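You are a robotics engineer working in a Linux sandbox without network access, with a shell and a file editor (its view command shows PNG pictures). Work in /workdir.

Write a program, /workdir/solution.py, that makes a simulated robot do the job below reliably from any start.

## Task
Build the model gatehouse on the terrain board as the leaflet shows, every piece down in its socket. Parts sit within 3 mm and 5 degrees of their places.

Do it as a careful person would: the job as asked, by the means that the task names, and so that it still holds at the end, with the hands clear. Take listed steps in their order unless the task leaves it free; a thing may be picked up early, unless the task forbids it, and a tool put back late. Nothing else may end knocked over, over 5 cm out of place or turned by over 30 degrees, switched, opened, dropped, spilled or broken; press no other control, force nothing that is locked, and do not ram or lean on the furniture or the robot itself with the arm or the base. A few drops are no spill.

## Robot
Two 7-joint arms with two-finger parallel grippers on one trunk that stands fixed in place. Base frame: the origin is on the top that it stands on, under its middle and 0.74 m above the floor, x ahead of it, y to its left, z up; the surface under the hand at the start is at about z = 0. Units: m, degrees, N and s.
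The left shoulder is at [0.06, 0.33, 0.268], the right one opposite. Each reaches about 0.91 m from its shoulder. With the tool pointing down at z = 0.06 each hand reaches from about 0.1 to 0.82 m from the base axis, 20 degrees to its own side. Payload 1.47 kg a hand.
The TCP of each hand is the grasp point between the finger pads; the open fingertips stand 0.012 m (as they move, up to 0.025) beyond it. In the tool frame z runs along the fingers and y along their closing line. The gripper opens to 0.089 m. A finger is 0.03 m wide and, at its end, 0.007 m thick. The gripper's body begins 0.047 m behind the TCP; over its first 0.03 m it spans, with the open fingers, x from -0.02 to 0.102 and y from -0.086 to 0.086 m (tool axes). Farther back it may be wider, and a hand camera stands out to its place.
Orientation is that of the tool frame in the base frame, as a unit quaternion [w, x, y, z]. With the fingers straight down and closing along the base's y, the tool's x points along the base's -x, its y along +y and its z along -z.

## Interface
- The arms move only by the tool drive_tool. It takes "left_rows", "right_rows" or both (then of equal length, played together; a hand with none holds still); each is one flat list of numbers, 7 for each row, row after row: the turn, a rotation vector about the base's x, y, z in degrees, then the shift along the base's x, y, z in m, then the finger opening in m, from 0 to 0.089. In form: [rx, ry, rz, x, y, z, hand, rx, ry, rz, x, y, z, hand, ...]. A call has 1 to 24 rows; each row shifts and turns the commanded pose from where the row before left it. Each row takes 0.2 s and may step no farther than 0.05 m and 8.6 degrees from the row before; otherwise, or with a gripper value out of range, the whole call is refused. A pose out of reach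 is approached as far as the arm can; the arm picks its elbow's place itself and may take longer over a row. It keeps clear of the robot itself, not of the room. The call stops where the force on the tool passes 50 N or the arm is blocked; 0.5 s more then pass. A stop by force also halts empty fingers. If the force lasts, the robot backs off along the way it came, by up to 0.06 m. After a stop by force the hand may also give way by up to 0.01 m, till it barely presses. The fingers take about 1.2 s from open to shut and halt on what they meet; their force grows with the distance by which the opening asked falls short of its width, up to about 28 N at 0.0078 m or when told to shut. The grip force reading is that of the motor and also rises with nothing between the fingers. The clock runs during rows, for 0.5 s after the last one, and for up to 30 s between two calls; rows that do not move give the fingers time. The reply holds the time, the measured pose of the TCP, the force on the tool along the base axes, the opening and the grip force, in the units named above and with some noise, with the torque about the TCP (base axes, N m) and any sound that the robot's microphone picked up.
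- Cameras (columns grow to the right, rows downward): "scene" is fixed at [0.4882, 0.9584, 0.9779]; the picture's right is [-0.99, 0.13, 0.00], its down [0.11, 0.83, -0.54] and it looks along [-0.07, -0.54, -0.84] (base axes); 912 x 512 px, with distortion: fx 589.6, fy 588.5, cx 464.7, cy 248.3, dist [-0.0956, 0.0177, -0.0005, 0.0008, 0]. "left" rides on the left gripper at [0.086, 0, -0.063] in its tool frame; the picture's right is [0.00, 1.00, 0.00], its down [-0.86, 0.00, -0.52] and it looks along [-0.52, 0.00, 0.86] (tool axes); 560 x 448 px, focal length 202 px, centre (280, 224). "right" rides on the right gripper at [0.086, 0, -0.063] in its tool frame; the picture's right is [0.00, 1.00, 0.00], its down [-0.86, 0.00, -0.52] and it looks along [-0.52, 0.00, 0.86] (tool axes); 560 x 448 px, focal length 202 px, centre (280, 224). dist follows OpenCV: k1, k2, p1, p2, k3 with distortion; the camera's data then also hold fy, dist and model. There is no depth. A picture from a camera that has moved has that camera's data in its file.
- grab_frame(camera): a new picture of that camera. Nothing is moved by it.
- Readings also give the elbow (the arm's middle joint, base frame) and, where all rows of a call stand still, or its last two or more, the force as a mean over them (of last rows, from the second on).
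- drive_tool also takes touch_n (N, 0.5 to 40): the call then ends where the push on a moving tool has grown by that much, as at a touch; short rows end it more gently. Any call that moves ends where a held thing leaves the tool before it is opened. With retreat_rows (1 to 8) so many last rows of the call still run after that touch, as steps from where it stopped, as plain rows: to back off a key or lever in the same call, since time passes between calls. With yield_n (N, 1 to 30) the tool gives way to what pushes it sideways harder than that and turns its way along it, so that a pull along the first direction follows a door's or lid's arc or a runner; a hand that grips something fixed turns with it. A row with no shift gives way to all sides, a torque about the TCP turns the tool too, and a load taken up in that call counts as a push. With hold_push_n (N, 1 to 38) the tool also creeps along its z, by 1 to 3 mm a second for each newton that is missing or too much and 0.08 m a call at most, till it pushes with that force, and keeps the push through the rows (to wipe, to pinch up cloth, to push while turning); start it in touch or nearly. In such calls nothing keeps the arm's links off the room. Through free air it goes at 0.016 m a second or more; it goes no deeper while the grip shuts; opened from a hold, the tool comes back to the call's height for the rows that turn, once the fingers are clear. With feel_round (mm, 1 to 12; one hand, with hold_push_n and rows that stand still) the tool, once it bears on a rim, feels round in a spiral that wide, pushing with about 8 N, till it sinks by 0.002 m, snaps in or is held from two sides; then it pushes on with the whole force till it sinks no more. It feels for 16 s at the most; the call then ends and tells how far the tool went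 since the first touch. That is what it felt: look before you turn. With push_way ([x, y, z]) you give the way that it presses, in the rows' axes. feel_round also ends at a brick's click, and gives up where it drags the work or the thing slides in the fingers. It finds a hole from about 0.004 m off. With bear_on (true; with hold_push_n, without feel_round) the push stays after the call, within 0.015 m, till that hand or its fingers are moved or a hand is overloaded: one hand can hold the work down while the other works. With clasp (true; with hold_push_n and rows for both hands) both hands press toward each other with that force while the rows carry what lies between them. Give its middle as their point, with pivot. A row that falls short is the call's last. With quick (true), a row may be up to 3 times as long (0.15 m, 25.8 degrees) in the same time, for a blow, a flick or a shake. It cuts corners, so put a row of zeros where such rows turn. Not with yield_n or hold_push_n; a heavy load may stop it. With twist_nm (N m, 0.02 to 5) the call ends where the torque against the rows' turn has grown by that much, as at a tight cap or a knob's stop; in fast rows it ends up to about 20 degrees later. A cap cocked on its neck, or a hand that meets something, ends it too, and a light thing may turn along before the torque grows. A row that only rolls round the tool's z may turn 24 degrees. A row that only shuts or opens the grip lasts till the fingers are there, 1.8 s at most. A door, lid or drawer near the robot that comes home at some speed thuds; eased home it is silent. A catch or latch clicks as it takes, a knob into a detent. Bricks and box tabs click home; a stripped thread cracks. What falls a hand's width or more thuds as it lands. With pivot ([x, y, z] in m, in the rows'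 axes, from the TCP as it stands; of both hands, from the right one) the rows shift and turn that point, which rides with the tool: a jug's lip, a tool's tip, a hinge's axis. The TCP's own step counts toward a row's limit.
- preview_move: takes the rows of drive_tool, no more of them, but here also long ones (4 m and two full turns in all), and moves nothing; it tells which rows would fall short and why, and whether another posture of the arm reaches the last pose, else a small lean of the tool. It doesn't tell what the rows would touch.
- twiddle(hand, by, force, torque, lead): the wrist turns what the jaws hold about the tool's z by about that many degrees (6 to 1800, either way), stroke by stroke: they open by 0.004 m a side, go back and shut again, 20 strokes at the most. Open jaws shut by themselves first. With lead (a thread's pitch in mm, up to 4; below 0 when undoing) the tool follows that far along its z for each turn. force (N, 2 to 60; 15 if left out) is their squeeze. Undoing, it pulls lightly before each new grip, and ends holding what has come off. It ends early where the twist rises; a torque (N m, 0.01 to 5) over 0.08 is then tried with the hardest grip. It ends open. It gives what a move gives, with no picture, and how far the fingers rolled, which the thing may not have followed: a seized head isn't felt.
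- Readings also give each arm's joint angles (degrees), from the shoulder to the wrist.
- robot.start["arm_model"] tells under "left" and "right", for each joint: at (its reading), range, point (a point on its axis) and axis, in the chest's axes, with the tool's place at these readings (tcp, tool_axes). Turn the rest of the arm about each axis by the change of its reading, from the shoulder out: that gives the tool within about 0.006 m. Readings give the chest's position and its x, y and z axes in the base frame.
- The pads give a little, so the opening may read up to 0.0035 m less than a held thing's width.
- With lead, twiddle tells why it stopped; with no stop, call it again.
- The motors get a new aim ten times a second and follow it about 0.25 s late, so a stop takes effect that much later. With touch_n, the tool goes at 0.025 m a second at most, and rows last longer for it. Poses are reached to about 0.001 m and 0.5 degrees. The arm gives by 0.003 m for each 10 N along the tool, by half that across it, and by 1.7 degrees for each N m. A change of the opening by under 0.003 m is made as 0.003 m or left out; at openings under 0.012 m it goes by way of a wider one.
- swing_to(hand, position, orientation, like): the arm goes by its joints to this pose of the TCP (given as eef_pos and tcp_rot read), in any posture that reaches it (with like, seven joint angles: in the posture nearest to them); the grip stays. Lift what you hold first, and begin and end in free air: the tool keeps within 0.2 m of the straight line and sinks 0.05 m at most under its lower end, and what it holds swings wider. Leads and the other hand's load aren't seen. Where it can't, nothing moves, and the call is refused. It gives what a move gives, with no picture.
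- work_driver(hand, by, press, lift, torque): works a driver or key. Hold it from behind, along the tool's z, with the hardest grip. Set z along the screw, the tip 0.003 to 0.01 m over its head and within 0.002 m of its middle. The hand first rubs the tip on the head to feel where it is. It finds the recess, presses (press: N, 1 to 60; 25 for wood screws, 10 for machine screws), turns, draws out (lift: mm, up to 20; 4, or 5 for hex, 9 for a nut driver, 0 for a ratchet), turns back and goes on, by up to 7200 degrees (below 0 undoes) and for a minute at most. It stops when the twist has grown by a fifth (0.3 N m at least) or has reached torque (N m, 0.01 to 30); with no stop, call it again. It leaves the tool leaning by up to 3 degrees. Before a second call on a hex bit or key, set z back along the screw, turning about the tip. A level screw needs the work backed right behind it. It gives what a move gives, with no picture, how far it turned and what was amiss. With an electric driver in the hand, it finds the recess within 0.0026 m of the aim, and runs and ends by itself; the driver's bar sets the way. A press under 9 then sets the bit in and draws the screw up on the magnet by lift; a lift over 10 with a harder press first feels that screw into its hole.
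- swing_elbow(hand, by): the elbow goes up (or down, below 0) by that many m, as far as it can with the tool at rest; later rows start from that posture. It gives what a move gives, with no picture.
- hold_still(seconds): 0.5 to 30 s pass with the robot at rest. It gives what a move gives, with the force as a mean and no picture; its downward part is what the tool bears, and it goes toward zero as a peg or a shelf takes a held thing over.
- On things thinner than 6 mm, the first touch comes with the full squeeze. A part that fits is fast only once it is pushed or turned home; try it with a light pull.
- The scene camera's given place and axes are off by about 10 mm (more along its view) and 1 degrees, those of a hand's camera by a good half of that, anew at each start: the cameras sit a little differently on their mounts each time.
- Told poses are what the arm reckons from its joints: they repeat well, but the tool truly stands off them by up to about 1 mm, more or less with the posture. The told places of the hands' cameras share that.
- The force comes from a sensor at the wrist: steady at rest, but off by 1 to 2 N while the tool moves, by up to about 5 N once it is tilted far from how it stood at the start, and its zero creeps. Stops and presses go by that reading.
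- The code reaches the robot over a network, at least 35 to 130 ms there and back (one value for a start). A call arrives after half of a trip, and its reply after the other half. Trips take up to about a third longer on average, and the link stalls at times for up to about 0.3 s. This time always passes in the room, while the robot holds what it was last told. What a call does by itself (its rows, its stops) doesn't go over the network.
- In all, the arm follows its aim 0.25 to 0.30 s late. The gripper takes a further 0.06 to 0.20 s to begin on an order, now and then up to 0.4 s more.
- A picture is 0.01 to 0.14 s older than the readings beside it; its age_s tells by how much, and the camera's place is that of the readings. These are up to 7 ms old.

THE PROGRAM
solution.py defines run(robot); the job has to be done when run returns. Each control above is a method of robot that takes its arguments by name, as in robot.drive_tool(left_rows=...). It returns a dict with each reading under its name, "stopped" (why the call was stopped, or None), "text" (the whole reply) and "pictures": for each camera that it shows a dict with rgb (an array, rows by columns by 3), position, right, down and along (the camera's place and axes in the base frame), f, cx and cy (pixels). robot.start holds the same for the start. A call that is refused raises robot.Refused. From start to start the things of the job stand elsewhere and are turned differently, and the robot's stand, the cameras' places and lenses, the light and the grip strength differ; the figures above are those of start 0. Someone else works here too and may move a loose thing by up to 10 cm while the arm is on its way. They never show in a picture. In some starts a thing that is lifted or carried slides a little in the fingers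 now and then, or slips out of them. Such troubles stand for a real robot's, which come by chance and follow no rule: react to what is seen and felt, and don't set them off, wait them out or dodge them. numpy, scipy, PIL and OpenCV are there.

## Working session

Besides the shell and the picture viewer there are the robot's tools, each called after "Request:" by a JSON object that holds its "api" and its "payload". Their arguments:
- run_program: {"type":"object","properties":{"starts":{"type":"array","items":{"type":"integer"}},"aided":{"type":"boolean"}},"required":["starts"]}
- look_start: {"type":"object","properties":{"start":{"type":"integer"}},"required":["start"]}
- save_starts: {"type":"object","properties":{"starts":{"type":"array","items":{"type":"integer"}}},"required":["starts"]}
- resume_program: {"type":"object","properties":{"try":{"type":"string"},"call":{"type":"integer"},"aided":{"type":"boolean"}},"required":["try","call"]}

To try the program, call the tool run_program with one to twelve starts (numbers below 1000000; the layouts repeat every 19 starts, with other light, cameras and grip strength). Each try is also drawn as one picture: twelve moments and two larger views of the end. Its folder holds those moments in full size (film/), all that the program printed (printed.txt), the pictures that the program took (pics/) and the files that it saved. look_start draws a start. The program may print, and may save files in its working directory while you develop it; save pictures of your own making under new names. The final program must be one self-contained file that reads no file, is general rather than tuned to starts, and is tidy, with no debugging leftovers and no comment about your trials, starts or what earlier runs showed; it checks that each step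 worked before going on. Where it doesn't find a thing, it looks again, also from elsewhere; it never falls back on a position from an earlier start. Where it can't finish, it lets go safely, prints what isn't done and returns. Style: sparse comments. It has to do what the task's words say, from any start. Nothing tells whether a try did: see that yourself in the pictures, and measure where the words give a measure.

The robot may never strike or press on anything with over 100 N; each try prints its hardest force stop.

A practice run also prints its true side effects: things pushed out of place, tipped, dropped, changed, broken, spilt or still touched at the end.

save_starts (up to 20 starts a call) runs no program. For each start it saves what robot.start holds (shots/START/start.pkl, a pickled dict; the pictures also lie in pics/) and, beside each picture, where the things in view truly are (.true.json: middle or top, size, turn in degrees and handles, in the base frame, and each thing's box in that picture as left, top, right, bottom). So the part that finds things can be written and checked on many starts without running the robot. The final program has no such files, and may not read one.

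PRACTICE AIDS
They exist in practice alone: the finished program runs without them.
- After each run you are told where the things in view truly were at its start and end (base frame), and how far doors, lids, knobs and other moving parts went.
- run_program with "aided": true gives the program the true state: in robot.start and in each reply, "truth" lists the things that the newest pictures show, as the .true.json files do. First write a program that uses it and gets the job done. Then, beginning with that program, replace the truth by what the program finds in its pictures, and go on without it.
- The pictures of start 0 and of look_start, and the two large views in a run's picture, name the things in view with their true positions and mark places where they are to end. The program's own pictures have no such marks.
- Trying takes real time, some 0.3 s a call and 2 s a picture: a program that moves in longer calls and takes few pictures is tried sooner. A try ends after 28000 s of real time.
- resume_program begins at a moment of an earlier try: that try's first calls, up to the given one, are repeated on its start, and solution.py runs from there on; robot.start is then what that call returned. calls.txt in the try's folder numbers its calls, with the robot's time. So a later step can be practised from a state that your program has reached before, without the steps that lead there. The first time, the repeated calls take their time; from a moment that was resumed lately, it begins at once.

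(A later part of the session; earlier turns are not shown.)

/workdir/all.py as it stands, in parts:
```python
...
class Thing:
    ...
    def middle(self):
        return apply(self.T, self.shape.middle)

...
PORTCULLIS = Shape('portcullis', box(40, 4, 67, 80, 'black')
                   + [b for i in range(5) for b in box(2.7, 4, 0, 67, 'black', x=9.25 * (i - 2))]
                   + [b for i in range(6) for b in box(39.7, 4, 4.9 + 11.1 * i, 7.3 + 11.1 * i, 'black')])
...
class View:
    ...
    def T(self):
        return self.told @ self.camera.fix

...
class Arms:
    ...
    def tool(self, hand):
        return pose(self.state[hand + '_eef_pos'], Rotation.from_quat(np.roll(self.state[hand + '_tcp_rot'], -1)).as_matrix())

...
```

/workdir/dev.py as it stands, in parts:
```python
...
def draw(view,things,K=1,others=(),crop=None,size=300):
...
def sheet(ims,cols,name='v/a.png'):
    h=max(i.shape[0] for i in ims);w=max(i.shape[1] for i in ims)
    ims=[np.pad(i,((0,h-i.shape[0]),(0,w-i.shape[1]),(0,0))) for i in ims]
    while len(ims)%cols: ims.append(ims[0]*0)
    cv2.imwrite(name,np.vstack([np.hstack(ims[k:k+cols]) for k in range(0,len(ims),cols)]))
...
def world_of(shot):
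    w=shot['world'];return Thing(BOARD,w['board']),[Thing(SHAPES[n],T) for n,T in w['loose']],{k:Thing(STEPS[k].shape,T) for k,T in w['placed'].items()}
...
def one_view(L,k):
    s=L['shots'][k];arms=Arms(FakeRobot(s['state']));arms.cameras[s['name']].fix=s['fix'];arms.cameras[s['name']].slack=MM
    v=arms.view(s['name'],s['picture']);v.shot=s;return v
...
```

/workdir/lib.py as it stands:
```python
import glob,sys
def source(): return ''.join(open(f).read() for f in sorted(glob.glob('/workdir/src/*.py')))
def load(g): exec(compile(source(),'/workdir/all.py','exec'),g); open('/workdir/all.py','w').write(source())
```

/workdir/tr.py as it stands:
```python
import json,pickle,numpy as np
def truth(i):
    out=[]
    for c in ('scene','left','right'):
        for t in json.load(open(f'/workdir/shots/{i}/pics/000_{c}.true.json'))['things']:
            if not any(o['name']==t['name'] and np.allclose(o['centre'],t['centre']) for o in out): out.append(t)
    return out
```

View /workdir/runs/033_start45/film.png

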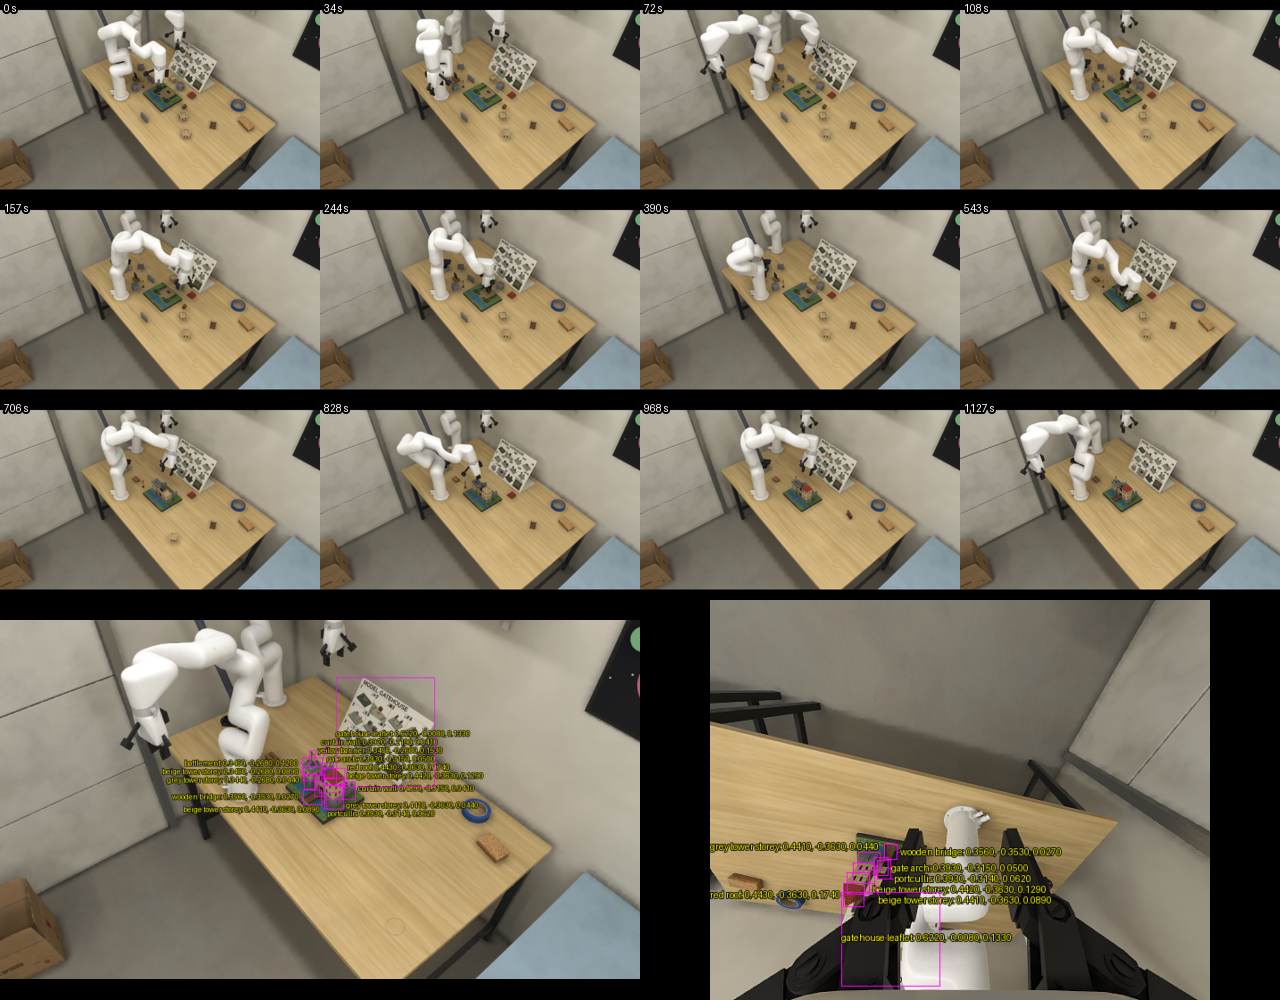

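Request:
{"api": "run_program", "payload": {"starts": [39,40,41,42,43,44], "aided": true}}

```text
start 39: the program ran to its end; ended at 1150 s after 699 calls; force stops 1, the hardest at 50 N; side effects: none; picture: runs/034_start39/film.png
truly, at the start (base frame, m): grey tower storey middle [0.563, 0.14, 0.029], turned -30.0 degrees; grey tower storey middle [0.146, -0.097, 0.029], turned 174.0 degrees; beige tower storey middle [0.532, 0.237, 0.024], turned -29.0 degrees; beige tower storey middle [0.265, -0.205, 0.024], turned -56.0 degrees; beige tower storey middle [0.047, 0.18, 0.024], turned -46.0 degrees; battlement middle [0.662, 0.256, 0.015], turned 106.0 degrees; yellow banner middle [0.232, 0.383, 0.039], turned 15.0 degrees; red roof middle [0.254, -0.061, 0.029], turned 149.0 degrees; gate arch middle [0.634, 0.485, 0.035], turned -34.0 degrees; portcullis middle [0.512, 0.396, 0.044], turned -113.0 degrees; curtain wall middle [0.471, 0.478, 0.027], turned -122.0 degrees; curtain wall middle [0.375, -0.009, 0.027], turned -27.0 degrees; wooden bridge middle [0.119, 0.025, 0.009], turned -37.0 degrees; treasure chest middle [0.098, 0.08, 0.014], turned 54.0 degrees; gatehouse leaflet middle [0.607, -0.072, 0.133], turned -145.0 degrees; slotted block middle [0.513, 0.396, 0.012], turned -113.0 degrees
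truly, at the end (base frame, m): grey tower storey middle [0.37, 0.221, 0.044], turned 45.0 degrees; grey tower storey middle [0.273, 0.126, 0.044], turned 45.0 degrees; beige tower storey middle [0.37, 0.222, 0.089], turned -135.0 degrees; beige tower storey middle [0.273, 0.127, 0.089], turned 45.0 degrees; beige tower storey middle [0.273, 0.127, 0.129], turned -135.0 degrees; battlement middle [0.37, 0.221, 0.12], turned -45.0 degrees; yellow banner middle [0.37, 0.222, 0.153], turned 45.0 degrees; red roof middle [0.274, 0.127, 0.174], turned -135.0 degrees; gate arch middle [0.322, 0.174, 0.05], turned -135.0 degrees; portcullis middle [0.322, 0.173, 0.062], turned -135.0 degrees; curtain wall middle [0.32, 0.078, 0.041], turned -136.0 degrees; curtain wall middle [0.418, 0.173, 0.041], turned 45.0 degrees; wooden bridge middle [0.285, 0.21, 0.027], turned 45.0 degrees; treasure chest middle [0.374, 0.12, 0.028], turned 45.0 degrees; gatehouse leaflet middle [0.607, -0.072, 0.133], turned -145.0 degrees; masking tape middle [0.304, -0.445, 0.013], turned -120.0 degrees
Trouble: the beige storey does not go into its socket.
Trouble: there is no clear way.
All pieces are in their sockets.
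rim hits 4 feels 1 slides 4 placed 14 views 172 calls 529 time 1149.5 real 1271 cpu 196 MB 405

start 40: the program ran to its end; ended at 830 s after 493 calls; force stops 0; side effects: none; picture: runs/034_start40/film.png
truly, at the start (base frame, m): grey tower storey middle [0.342, 0.615, 0.029], turned -87.0 degrees; grey tower storey middle [0.344, 0.082, 0.029], turned 30.0 degrees; beige tower storey middle [0.441, 0.781, 0.024], turned -34.0 degrees; beige tower storey middle [0.129, 0.222, 0.024], turned 93.0 degrees; beige tower storey middle [0.445, 0.061, 0.024], turned 95.0 degrees; battlement middle [0.136, 0.495, 0.015], turned -12.0 degrees; yellow banner middle [0.157, 0.592, 0.039], turned -172.0 degrees; red roof middle [0.3, -0.069, 0.029], turned -167.0 degrees; gate arch middle [0.593, 0.683, 0.035], turned -169.0 degrees; portcullis middle [0.269, 0.615, 0.044], turned -92.0 degrees; curtain wall middle [0.087, 0.67, 0.027], turned -25.0 degrees; curtain wall middle [0.168, 0.03, 0.027], turned -171.0 degrees; wooden bridge middle [0.489, 0.378, 0.009], turned 69.0 degrees; treasure chest middle [0.558, -0.057, 0.014], turned 83.0 degrees; gatehouse leaflet middle [0.672, 0.254, 0.133], turned -96.0 degrees; masking tape middle [0.73, -0.1, 0.013], turned -75.0 degrees
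truly, at the end (base frame, m): grey tower storey middle [0.306, 0.417, 0.044], turned 180.0 degrees; grey tower storey middle [0.305, 0.283, 0.044], turned 90.0 degrees; beige tower storey middle [0.305, 0.283, 0.089], turned -90.0 degrees; beige tower storey middle [0.305, 0.283, 0.129], turned 90.0 degrees; beige tower storey middle [0.305, 0.417, 0.089], turned -180.0 degrees; battlement middle [0.305, 0.417, 0.12], turned 0.0 degrees; yellow banner middle [0.304, 0.417, 0.153], turned 90.0 degrees; red roof middle [0.305, 0.283, 0.174], turned -90.0 degrees; gate arch middle [0.305, 0.35, 0.05], turned -90.0 degrees; curtain wall middle [0.373, 0.418, 0.041], turned -90.0 degrees; curtain wall middle [0.372, 0.282, 0.041], turned -90.0 degrees; wooden bridge middle [0.252, 0.35, 0.027], turned -90.0 degrees; treasure chest middle [0.38, 0.35, 0.028], turned 90.0 degrees
All pieces are in their sockets.
rim hits 0 feels 1 slides 1 placed 14 views 118 calls 377 time 829.5 real 832 cpu 118 MB 396

start 41: the program ran to its end; ended at 899 s after 550 calls; force stops 0; side effects: none; picture: runs/034_start41/film.png
truly, at the start (base frame, m): grey tower storey middle [0.573, 0.233, 0.029], turned 123.0 degrees; grey tower storey middle [0.269, -0.055, 0.029], turned 152.0 degrees; beige tower storey middle [0.579, 0.55, 0.024], turned 80.0 degrees; beige tower storey middle [0.079, 0.179, 0.024], turned -68.0 degrees; beige tower storey middle [0.158, -0.04, 0.024], turned 146.0 degrees; battlement middle [0.718, 0.258, 0.015], turned 166.0 degrees; yellow banner middle [0.592, 0.401, 0.039], turned -128.0 degrees; red roof middle [0.192, -0.273, 0.029], turned 160.0 degrees; gate arch middle [0.514, 0.302, 0.035], turned 105.0 degrees;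 portcullis middle [0.486, 0.402, 0.044], turned -110.0 degrees; curtain wall middle [0.63, 0.497, 0.027], turned -36.0 degrees; curtain wall middle [0.078, -0.095, 0.027], turned -136.0 degrees; wooden bridge middle [0.214, -0.171, 0.009], turned -37.0 degrees; treasure chest middle [0.004, -0.132, 0.014], turned 86.0 degrees; gatehouse leaflet middle [0.611, -0.023, 0.133], turned -137.0 degrees; terrain board middle [0.329, 0.166, 0.011], turned -135.0 degrees
truly, at the end (base frame, m): grey tower storey middle [0.274, 0.125, 0.044], turned 45.0 degrees; grey tower storey middle [0.37, 0.221, 0.044], turned -135.0 degrees; beige tower storey middle [0.275, 0.125, 0.089], turned 45.0 degrees; beige tower storey middle [0.275, 0.124, 0.129], turned -45.0 degrees; beige tower storey middle [0.37, 0.22, 0.089], turned 45.0 degrees; battlement middle [0.371, 0.22, 0.12], turned 135.0 degrees; yellow banner middle [0.371, 0.219, 0.153], turned -135.0 degrees; red roof middle [0.276, 0.124, 0.174], turned 45.0 degrees; gate arch middle [0.322, 0.173, 0.05], turned -135.0 degrees; portcullis middle [0.322, 0.173, 0.062], turned 45.0 degrees; curtain wall middle [0.322, 0.077, 0.041], turned -135.0 degrees; curtain wall middle [0.418, 0.173, 0.041], turned -135.0 degrees; wooden bridge middle [0.285, 0.21, 0.027], turned 45.0 degrees; treasure chest middle [0.374, 0.12, 0.028], turned -135.0 degrees; masking tape middle [0.304, -0.445, 0.013], turned -120.0 degrees; gatehouse leaflet middle [0.611, -0.023, 0.133], turned -137.0 degrees
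Trouble: the bridge slipped out of the fingers.
All pieces are in their sockets.
rim hits 0 feels 0 slides 3 placed 14 views 133 calls 419 time 898.9 real 923 cpu 151 MB 418

start 42: the program ran to its end; ended at 825 s after 497 calls; force stops 0; side effects: none; picture: runs/034_start42/film.png
truly, at the start (base frame, m): grey tower storey middle [0.513, 0.578, 0.029], turned -2.0 degrees; grey tower storey middle [0.529, 0.035, 0.029], turned -26.0 degrees; beige tower storey middle [0.374, 0.537, 0.024], turned 67.0 degrees; beige tower storey middle [0.13, 0.073, 0.024], turned -125.0 degrees; beige tower storey middle [0.362, 0.033, 0.024], turned -2.0 degrees; battlement middle [0.14, 0.453, 0.015], turned -80.0 degrees; yellow banner middle [0.493, 0.494, 0.039], turned 31.0 degrees; red roof middle [0.577, -0.062, 0.029], turned 3.0 degrees; gate arch middle [0.475, 0.41, 0.035], turned -42.0 degrees; portcullis middle [0.284, 0.559, 0.044], turned -90.0 degrees; curtain wall middle [0.286, 0.452, 0.027], turned 71.0 degrees; curtain wall middle [0.485, 0.253, 0.027], turned 9.0 degrees; wooden bridge middle [0.427, -0.231, 0.009], turned -107.0 degrees; treasure chest middle [0.485, -0.07, 0.014], turned 9.0 degrees; terrain board middle [0.315, 0.25, 0.011], turned -90.0 degrees; slotted block middle [0.285, 0.559, 0.012], turned -90.0 degrees
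truly, at the end (base frame, m): grey tower storey middle [0.305, 0.318, 0.044], turned -1.0 degrees; grey tower storey middle [0.305, 0.181, 0.044], turned -90.0 degrees; beige tower storey middle [0.305, 0.317, 0.089], turned -1.0 degrees; beige tower storey middle [0.306, 0.182, 0.129], turned -90.0 degrees; beige tower storey middle [0.305, 0.182, 0.089], turned 0.0 degrees; battlement middle [0.305, 0.318, 0.12], turned -91.0 degrees; yellow banner middle [0.305, 0.317, 0.153], turned 90.0 degrees; red roof middle [0.306, 0.181, 0.174], turned 0.0 degrees; gate arch middle [0.306, 0.25, 0.05], turned -90.0 degrees; portcullis middle [0.306, 0.25, 0.062], turned -90.0 degrees; curtain wall middle [0.373, 0.182, 0.041], turned 90.0 degrees; curtain wall middle [0.374, 0.318, 0.041], turned 90.0 degrees; wooden bridge middle [0.254, 0.25, 0.027], turned -90.0 degrees; treasure chest middle [0.38, 0.25, 0.028], turned -90.0 degrees
All pieces are in their sockets.
rim hits 0 feels 2 slides 0 placed 14 views 122 calls 377 time 825.1 real 847 cpu 118 MB 425

start 43: the program ran to its end; ended at 849 s after 505 calls; force stops 0; side effects: none; picture: runs/034_start43/film.png
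truly, at the start (base frame, m): grey tower storey middle [0.487, 0.704, 0.029], turned -27.0 degrees; grey tower storey middle [0.108, 0.164, 0.029], turned -98.0 degrees; beige tower storey middle [0.034, 0.475, 0.024], turned 50.0 degrees; beige tower storey middle [0.177, -0.067, 0.024], turned -8.0 degrees; beige tower storey middle [0.365, 0.101, 0.024], turned -93.0 degrees; battlement middle [0.345, 0.516, 0.015], turned -112.0 degrees; yellow banner middle [0.385, 0.622, 0.039], turned -91.0 degrees; red roof middle [0.435, 0.202, 0.029], turned -106.0 degrees; gate arch middle [0.322, 0.754, 0.035], turned 108.0 degrees; portcullis middle [0.187, 0.62, 0.044], turned -115.0 degrees; curtain wall middle [0.47, 0.54, 0.027], turned 41.0 degrees; curtain wall middle [0.332, 0.026, 0.027], turned 77.0 degrees; wooden bridge middle [0.44, 0.065, 0.009], turned 12.0 degrees; treasure chest middle [0.244, -0.153, 0.014], turned 167.0 degrees; slotted block middle [0.187, 0.62, 0.012], turned -115.0 degrees; gatehouse leaflet middle [0.635, 0.374, 0.133], turned -88.0 degrees
truly, at the end (base frame, m): grey tower storey middle [0.256, 0.368, 0.044], turned 90.0 degrees; grey tower storey middle [0.255, 0.231, 0.044], turned -90.0 degrees; beige tower storey middle [0.255, 0.231, 0.129], turned 0.0 degrees; beige tower storey middle [0.255, 0.231, 0.089], turned -90.0 degrees; beige tower storey middle [0.256, 0.368, 0.089], turned -90.0 degrees; battlement middle [0.256, 0.368, 0.12], turned -90.0 degrees; yellow banner middle [0.256, 0.368, 0.153], turned -91.0 degrees; red roof middle [0.256, 0.231, 0.174], turned -90.0 degrees; gate arch middle [0.256, 0.299, 0.05], turned 90.0 degrees; portcullis middle [0.255, 0.299, 0.062], turned -90.0 degrees; curtain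 wall middle [0.323, 0.368, 0.041], turned 90.0 degrees; curtain wall middle [0.323, 0.232, 0.041], turned 90.0 degrees; wooden bridge middle [0.203, 0.3, 0.027], turned 90.0 degrees; treasure chest middle [0.33, 0.3, 0.028], turned -90.0 degrees
All pieces are in their sockets.
rim hits 0 feels 2 slides 0 placed 14 views 121 calls 386 time 848.5 real 868 cpu 147 MB 416

start 44: the program ran to its end; ended at 960 s after 591 calls; force stops 0; side effects: none; picture: runs/034_start44/film.png
truly, at the start (base frame, m): grey tower storey middle [0.149, 0.203, 0.029], turned 99.0 degrees; grey tower storey middle [0.5, -0.178, 0.029], turned -24.0 degrees; beige tower storey middle [0.422, 0.41, 0.024], turned -3.0 degrees; beige tower storey middle [0.092, -0.145, 0.024], turned -6.0 degrees; beige tower storey middle [0.106, -0.064, 0.024], turned -65.0 degrees; battlement middle [0.383, 0.286, 0.015], turned 42.0 degrees; yellow banner middle [0.278, 0.376, 0.039], turned -151.0 degrees; red roof middle [0.51, -0.341, 0.029], turned 49.0 degrees; gate arch middle [0.347, 0.499, 0.035], turned -96.0 degrees; portcullis middle [0.208, 0.3, 0.044], turned -56.0 degrees; curtain wall middle [0.503, 0.149, 0.027], turned -160.0 degrees; curtain wall middle [0.35, -0.35, 0.027], turned -81.0 degrees; wooden bridge middle [0.485, -0.037, 0.009], turned -9.0 degrees; treasure chest middle [0.355, -0.211, 0.014], turned -33.0 degrees; terrain board middle [0.315, 0.05, 0.011], turned -90.0 degrees; gatehouse leaflet middle [0.667, -0.021, 0.133], turned -91.0 degrees
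truly, at the end (base frame, m): grey tower storey middle [0.305, -0.018, 0.044], turned 90.0 degrees; grey tower storey middle [0.305, 0.118, 0.044], turned 90.0 degrees; beige tower storey middle [0.304, 0.118, 0.089], turned -90.0 degrees; beige tower storey middle [0.306, -0.018, 0.129], turned 0.0 degrees; beige tower storey middle [0.306, -0.018, 0.089], turned -90.0 degrees; battlement middle [0.304, 0.118, 0.12], turned -90.0 degrees; yellow banner middle [0.304, 0.119, 0.153], turned -91.0 degrees; red roof middle [0.306, -0.017, 0.174], turned 0.0 degrees; gate arch middle [0.305, 0.049, 0.05], turned -90.0 degrees; portcullis middle [0.324, 0.05, 0.061], turned 90.0 degrees; curtain wall middle [0.373, 0.118, 0.041], turned 90.0 degrees; curtain wall middle [0.373, -0.018, 0.041], turned 90.0 degrees; wooden bridge middle [0.252, 0.05, 0.027], turned 90.0 degrees; treasure chest middle [0.38, 0.051, 0.028], turned 90.0 degrees
Trouble: the bridge is not where it was.
All pieces are in their sockets.
rim hits 0 feels 2 slides 4 placed 14 views 142 calls 451 time 959.9 real 982 cpu 134 MB 434
```

```bash
cd /workdir && sed -n "/^STEP 4 /,/^STEP 5 /p" runs/034_start44/notes.txt | cut -c1-170; grep "seated 4" runs/034_start44/notes.txt; python3 - <<'E'
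import pickle
L=pickle.load(open('runs/034_start44/log.pkl','rb'));last=None
for k,s in enumerate(L['shots']):
    for t in s['truth'] or []:
        if t['name']=='portcullis' and t['centre']!=last: print(k,t['centre'],t['foot_top_z'],t['yaw']);last=t['centre']
E
```

```text
STEP 4 portcullis t=388 left cost 5.2 at [0.21, 0.3, 0.04] grasp [-0.0, -14.3, 89.0] z [0.0, 0.26, -0.97] final True
  picture 57 left
  sees portcullis True [-1.4, -0.2, 0.0] -1.8 0.47
  drive [0.8, 0.5, -20.7] miss [0.1, 0.1, 0.4] [-0.2, -0.2, 0.2] F [-0.2, -0.3, -0.1] w 57.9 
  picture 58 left
  sees portcullis True [-0.1, -0.4, 0.0] 2.0 0.55
  drive [-7.1, -4.1, -29.9] miss [0.3, 0.3, -0.3] [-0.1, -0.0, -0.2] F [-0.1, -0.3, -0.3] w 57.9 
  drive [0.0, 0.0, 110.0] miss [0.2, 0.1, -0.1] [0.1, 0.0, -0.0] F [0.0, -0.4, -0.4] w 40.0 
  picture 59 left
  held SLID [4.6, -0.0, -0.5] [0.0, -24.7, -0.0] ev [0.87, 0.9] true-fit [15.0, -0.2, 7.2] zspan 1.0
  model moved [-0.4, -0.0, 0.0] 0.0 rest [-0.0, -0.0, 0.0] [0.0, -0.1, 0.0] ev 0.78
  drive [-3.4, -0.5, -26.4] miss [-0.4, 0.9, 0.1] [0.2, 0.1, -0.1] F [0.4, 0.0, -1.0] w 40.0 
  picture 60 left
  held SLID [-19.0, 0.0, 22.8] [0.0, -1.9, -0.0] ev [0.93, 0.89]
  model moved [-0.4, -0.2, 0.0] 0.0 rest [-0.0, 0.0, -0.2] [-0.1, -0.1, -0.0] ev 0.82
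  drive [0.0, 0.0, 29.1] miss [-0.3, -0.1, 0.6] [-0.1, 0.0, -0.1] F [0.3, 0.1, -1.2] w 40.0 
  picture 61 left
  held kept [0.0, -0.0, -0.1] [0.0, 0.1, -0.0] ev [0.93, 0.89]
  model moved [0.1, 0.3, 0.0] -0.0 rest [-0.0, 0.0, 0.1] [-0.1, -0.1, -0.0] ev 0.8
  drive [-1.6, -0.3, -69.0] miss [0.3, -0.2, -0.4] [-0.2, -0.1, -0.1] F [0.5, 0.1, -1.0] w 40.0 
  picture 62 left
  held kept [0.1, -0.0, -0.2] [0.1, -0.1, -0.1] ev [0.92, 0.89] true-fit [-5.6, 0.4, 8.3] zspan -11.0
  model moved [0.3, -0.3, 0.0] 0.0 rest [0.0, 0.0, -0.3] [-0.1, 0.1, -0.0] ev 0.83
  drive [-13.6, 0.1, 25.3] miss [0.4, 0.1, 0.2] [0.1, 0.0, 0.1] F [0.6, 0.0, -1.1] w 48.0 
  picture 63 left
  model moved [0.0, 0.0, 0.0] -0.0 rest [0.0, 0.0, -0.2] [-0.1, 0.0, 0.0] ev 0.83
  seated 4 False views 1 merit 0.39
  picture 64 left
  model moved [-0.2, 0.2, 0.0] -0.0 rest [-0.0, -0.0, -0.4] [-0.0, 0.1, 0.0] ev 0.82
  picture 65 left
  model moved [0.3, -0.2, 0.0] -0.0 rest [0.0, 0.0, 0.0] [-0.1, 0.2, 0.0] ev 0.82
  seated 0 False views 2 merit 0.45
  seated 1 True views 2 merit 0.74
  seated 2 True views 2 merit 0.71
  seated 3 True views 2 merit 0.72
  seated 4 True views 2 merit 0.62
  picture 66 left
  model moved [-0.2, 0.1, 0.0] -0.0 rest [-0.0, 0.0, 0.1] [-0.1, -0.1, 0.0] ev 0.9
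  seated 0 True views 3 merit 0.49
  done inspect
STEP 5 grey storey t=458 left cost 1.9 at [0.5, -0.18, 0.03] grasp [0.0, 28.0, 48.2] z [0.0, 0.0, -1.0] final True
  seated 4 False views 1 merit 0.39
  seated 4 True views 2 merit 0.62
  seated 4 False views 2 merit 0.39
  seated 4 False views 2 merit 0.37
  seated 4 False views 3 merit 0.40
  seated 4 False views 4 merit 0.40
  seated 4 False views 4 merit 0.42
  seated 4 True views 5 merit 0.43
  seated 4 False views 2 merit 0.40
  seated 4 False views 3 merit 0.45
  seated 4 False views 4 merit 0.43
  seated 4 False views 4 merit 0.44
  seated 4 True views 5 merit 0.44
0 [0.208, 0.3, 0.044] [0.004, 0.084] -56.0
59 [0.304, 0.05, 0.149] [0.108, 0.189] 90.0
60 [0.321, 0.05, 0.133] [0.095, 0.17] 90.0
61 [0.321, 0.05, 0.162] [0.125, 0.2] 90.0
62 [0.321, 0.049, 0.094] [0.057, 0.131] 90.0
63 [0.324, 0.05, 0.061] [0.022, 0.1] 90.0
```

```bash
cd /workdir && grep -n -e "^STEP" -e "^!" -e "passed its" runs/034_start39/notes.txt | cut -c1-190
```

```text
34:STEP 0 chest t=206 right cost 2.2 at [0.1, 0.08, 0.01] grasp [0.0, 0.0, 38.7] z [0.0, 0.0, -1.0] final True
57:STEP 1 curtain wall t=266 right cost 0.8 at [0.37, -0.01, 0.03] grasp [0.0, 0.0, 42.6] z [0.0, 0.0, -1.0] final True
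80:STEP 2 curtain wall t=302 left cost 1.2 at [0.47, 0.48, 0.03] grasp [0.0, 0.0, 42.6] z [0.0, 0.0, -1.0] final True
107:STEP 3 gate arch t=362 left cost 1.1 at [0.63, 0.48, 0.03] grasp [0.0, 0.0, 70.7] z [0.0, 0.0, -1.0] final True
130:STEP 4 portcullis t=398 left cost 3.9 at [0.51, 0.4, 0.04] grasp [0.0, -12.0, 89.8] z [0.0, 0.0, -1.0] final True
153:STEP 5 grey storey t=438 left cost 1.9 at [0.56, 0.14, 0.03] grasp [0.0, -28.0, 48.2] z [0.0, 0.0, -1.0] final True
176:STEP 6 grey storey t=476 left cost 1.9 at [0.15, -0.1, 0.03] grasp [28.0, -0.0, 48.2] z [0.0, 0.0, -1.0] final True
199:STEP 7 beige storey t=514 left cost 0.8 at [0.53, 0.24, 0.02] grasp [0.0, 0.0, 36.2] z [0.0, 0.0, -1.0] final True
222:STEP 8 beige storey t=554 left cost 0.9 at [0.26, -0.2, 0.02] grasp [0.0, 0.0, 36.2] z [0.0, 0.0, -1.0] final True
245:STEP 9 battlement t=594 left cost 1.1 at [0.66, 0.26, 0.01] grasp [0.0, 0.0, 27.3] z [0.0, 0.0, -1.0] final True
268:STEP 10 beige storey t=631 right cost 1.4 at [0.05, 0.18, 0.02] grasp [-5.9, 0.0, 39.5] z [0.26, -0.0, -0.97] final True
377:! place Trouble the beige storey does not go into its socket
379:! set_down Trouble there is no clear way
380:! put_aside Trouble there is no clear way
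436:STEP 8 beige storey t=904 right cost 0.9 at [0.27, 0.13, 0.09] grasp [0.0, 0.0, 36.2] z [0.0, 0.0, -1.0] final True
459:STEP 10 beige storey t=947 right cost 1.2 at [0.05, 0.16, 0.02] grasp [-0.0, -1.9, 39.5] z [0.0, 0.26, -0.97] final True
482:STEP 11 banner t=991 left cost 3.8 at [0.23, 0.38, 0.04] grasp [-0.0, -13.8, 55.3] z [0.0, 0.71, -0.71] final True
505:STEP 12 roof t=1030 left cost 1.3 at [0.25, -0.06, 0.03] grasp [0.0, 0.0, 27.3] z [0.0, 0.0, -1.0] final True
528:STEP 13 bridge t=1066 left cost 3.5 at [0.12, 0.03, 0.01] grasp [0.0, -20.0, 33.8] z [0.0, 0.0, -1.0] final True
```

```bash
cd /workdir && export OMP_NUM_THREADS=1 && cat > t50.py <<'E'
from dev import *
L=pickle.load(open('runs/034_start44/log.pkl','rb'));ims=[]
for k in (58,59,60,61,62,63):
    v=one_view(L,k);s=L['shots'][k];B,loose,placed=world_of(s)
    p=Thing(PORTCULLIS,s['held_fit']) if 'held_fit' in s else placed.get(4) or [x for x in loose if x.shape is PORTCULLIS][0]
    ims.append(draw(v,[p],others=[B,*[x for n,x in placed.items() if n!=4]],crop=p,size=440))
    print(k,p.middle.round(3),np.round(np.degrees(np.arccos(p.T[2,2])),1),v.tool[:3,3].round(3),v.tool[:3,:3].round(2).tolist(),s['state']['left_contact_force'],s['state']['left_moment'])
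sheet(ims,3)
E
python3 t50.py
```

```text
58 [0.207 0.301 0.044] 0.0 [0.226 0.312 0.123] [[-0.82, -0.53, -0.22], [-0.51, 0.85, -0.14], [0.26, -0.0, -0.97]] [-0.1, -0.1, -0.2] [0.03, -0.01, 0.0]
59 [0.288 0.05  0.152] 24.7 [0.29  0.05  0.201] [[0.97, -0.01, 0.26], [-0.01, -1.0, -0.0], [0.26, 0.0, -0.97]] [0.2, -0.1, -0.6] [0.02, 0.02, 0.01]
60 [0.303 0.05  0.099] 2.0 [0.287 0.05  0.175] [[0.77, -0.0, 0.64], [-0.0, -1.0, 0.0], [0.64, -0.0, -0.77]] [0.4, -0.1, -0.9] [0.02, -0.04, 0.01]
61 [0.303 0.05  0.128] 1.9 [0.286 0.05  0.204] [[0.77, -0.0, 0.64], [-0.0, -1.0, 0.0], [0.64, -0.0, -0.77]] [0.2, 0.1, -1.1] [0.01, -0.06, -0.01]
62 [0.304 0.049 0.06 ] 0.3 [0.285 0.05  0.135] [[0.75, -0.0, 0.66], [-0.0, -1.0, -0.0], [0.66, 0.0, -0.75]] [0.5, 0.1, -0.8] [-0.01, -0.03, -0.01]
63 [0.304 0.049 0.062] 0.1 [0.272 0.05  0.16 ] [[0.75, -0.0, 0.66], [-0.0, -1.0, -0.0], [0.66, 0.0, -0.75]] [0.6, -0.1, -1.1] [0.03, -0.05, 0.0]
```

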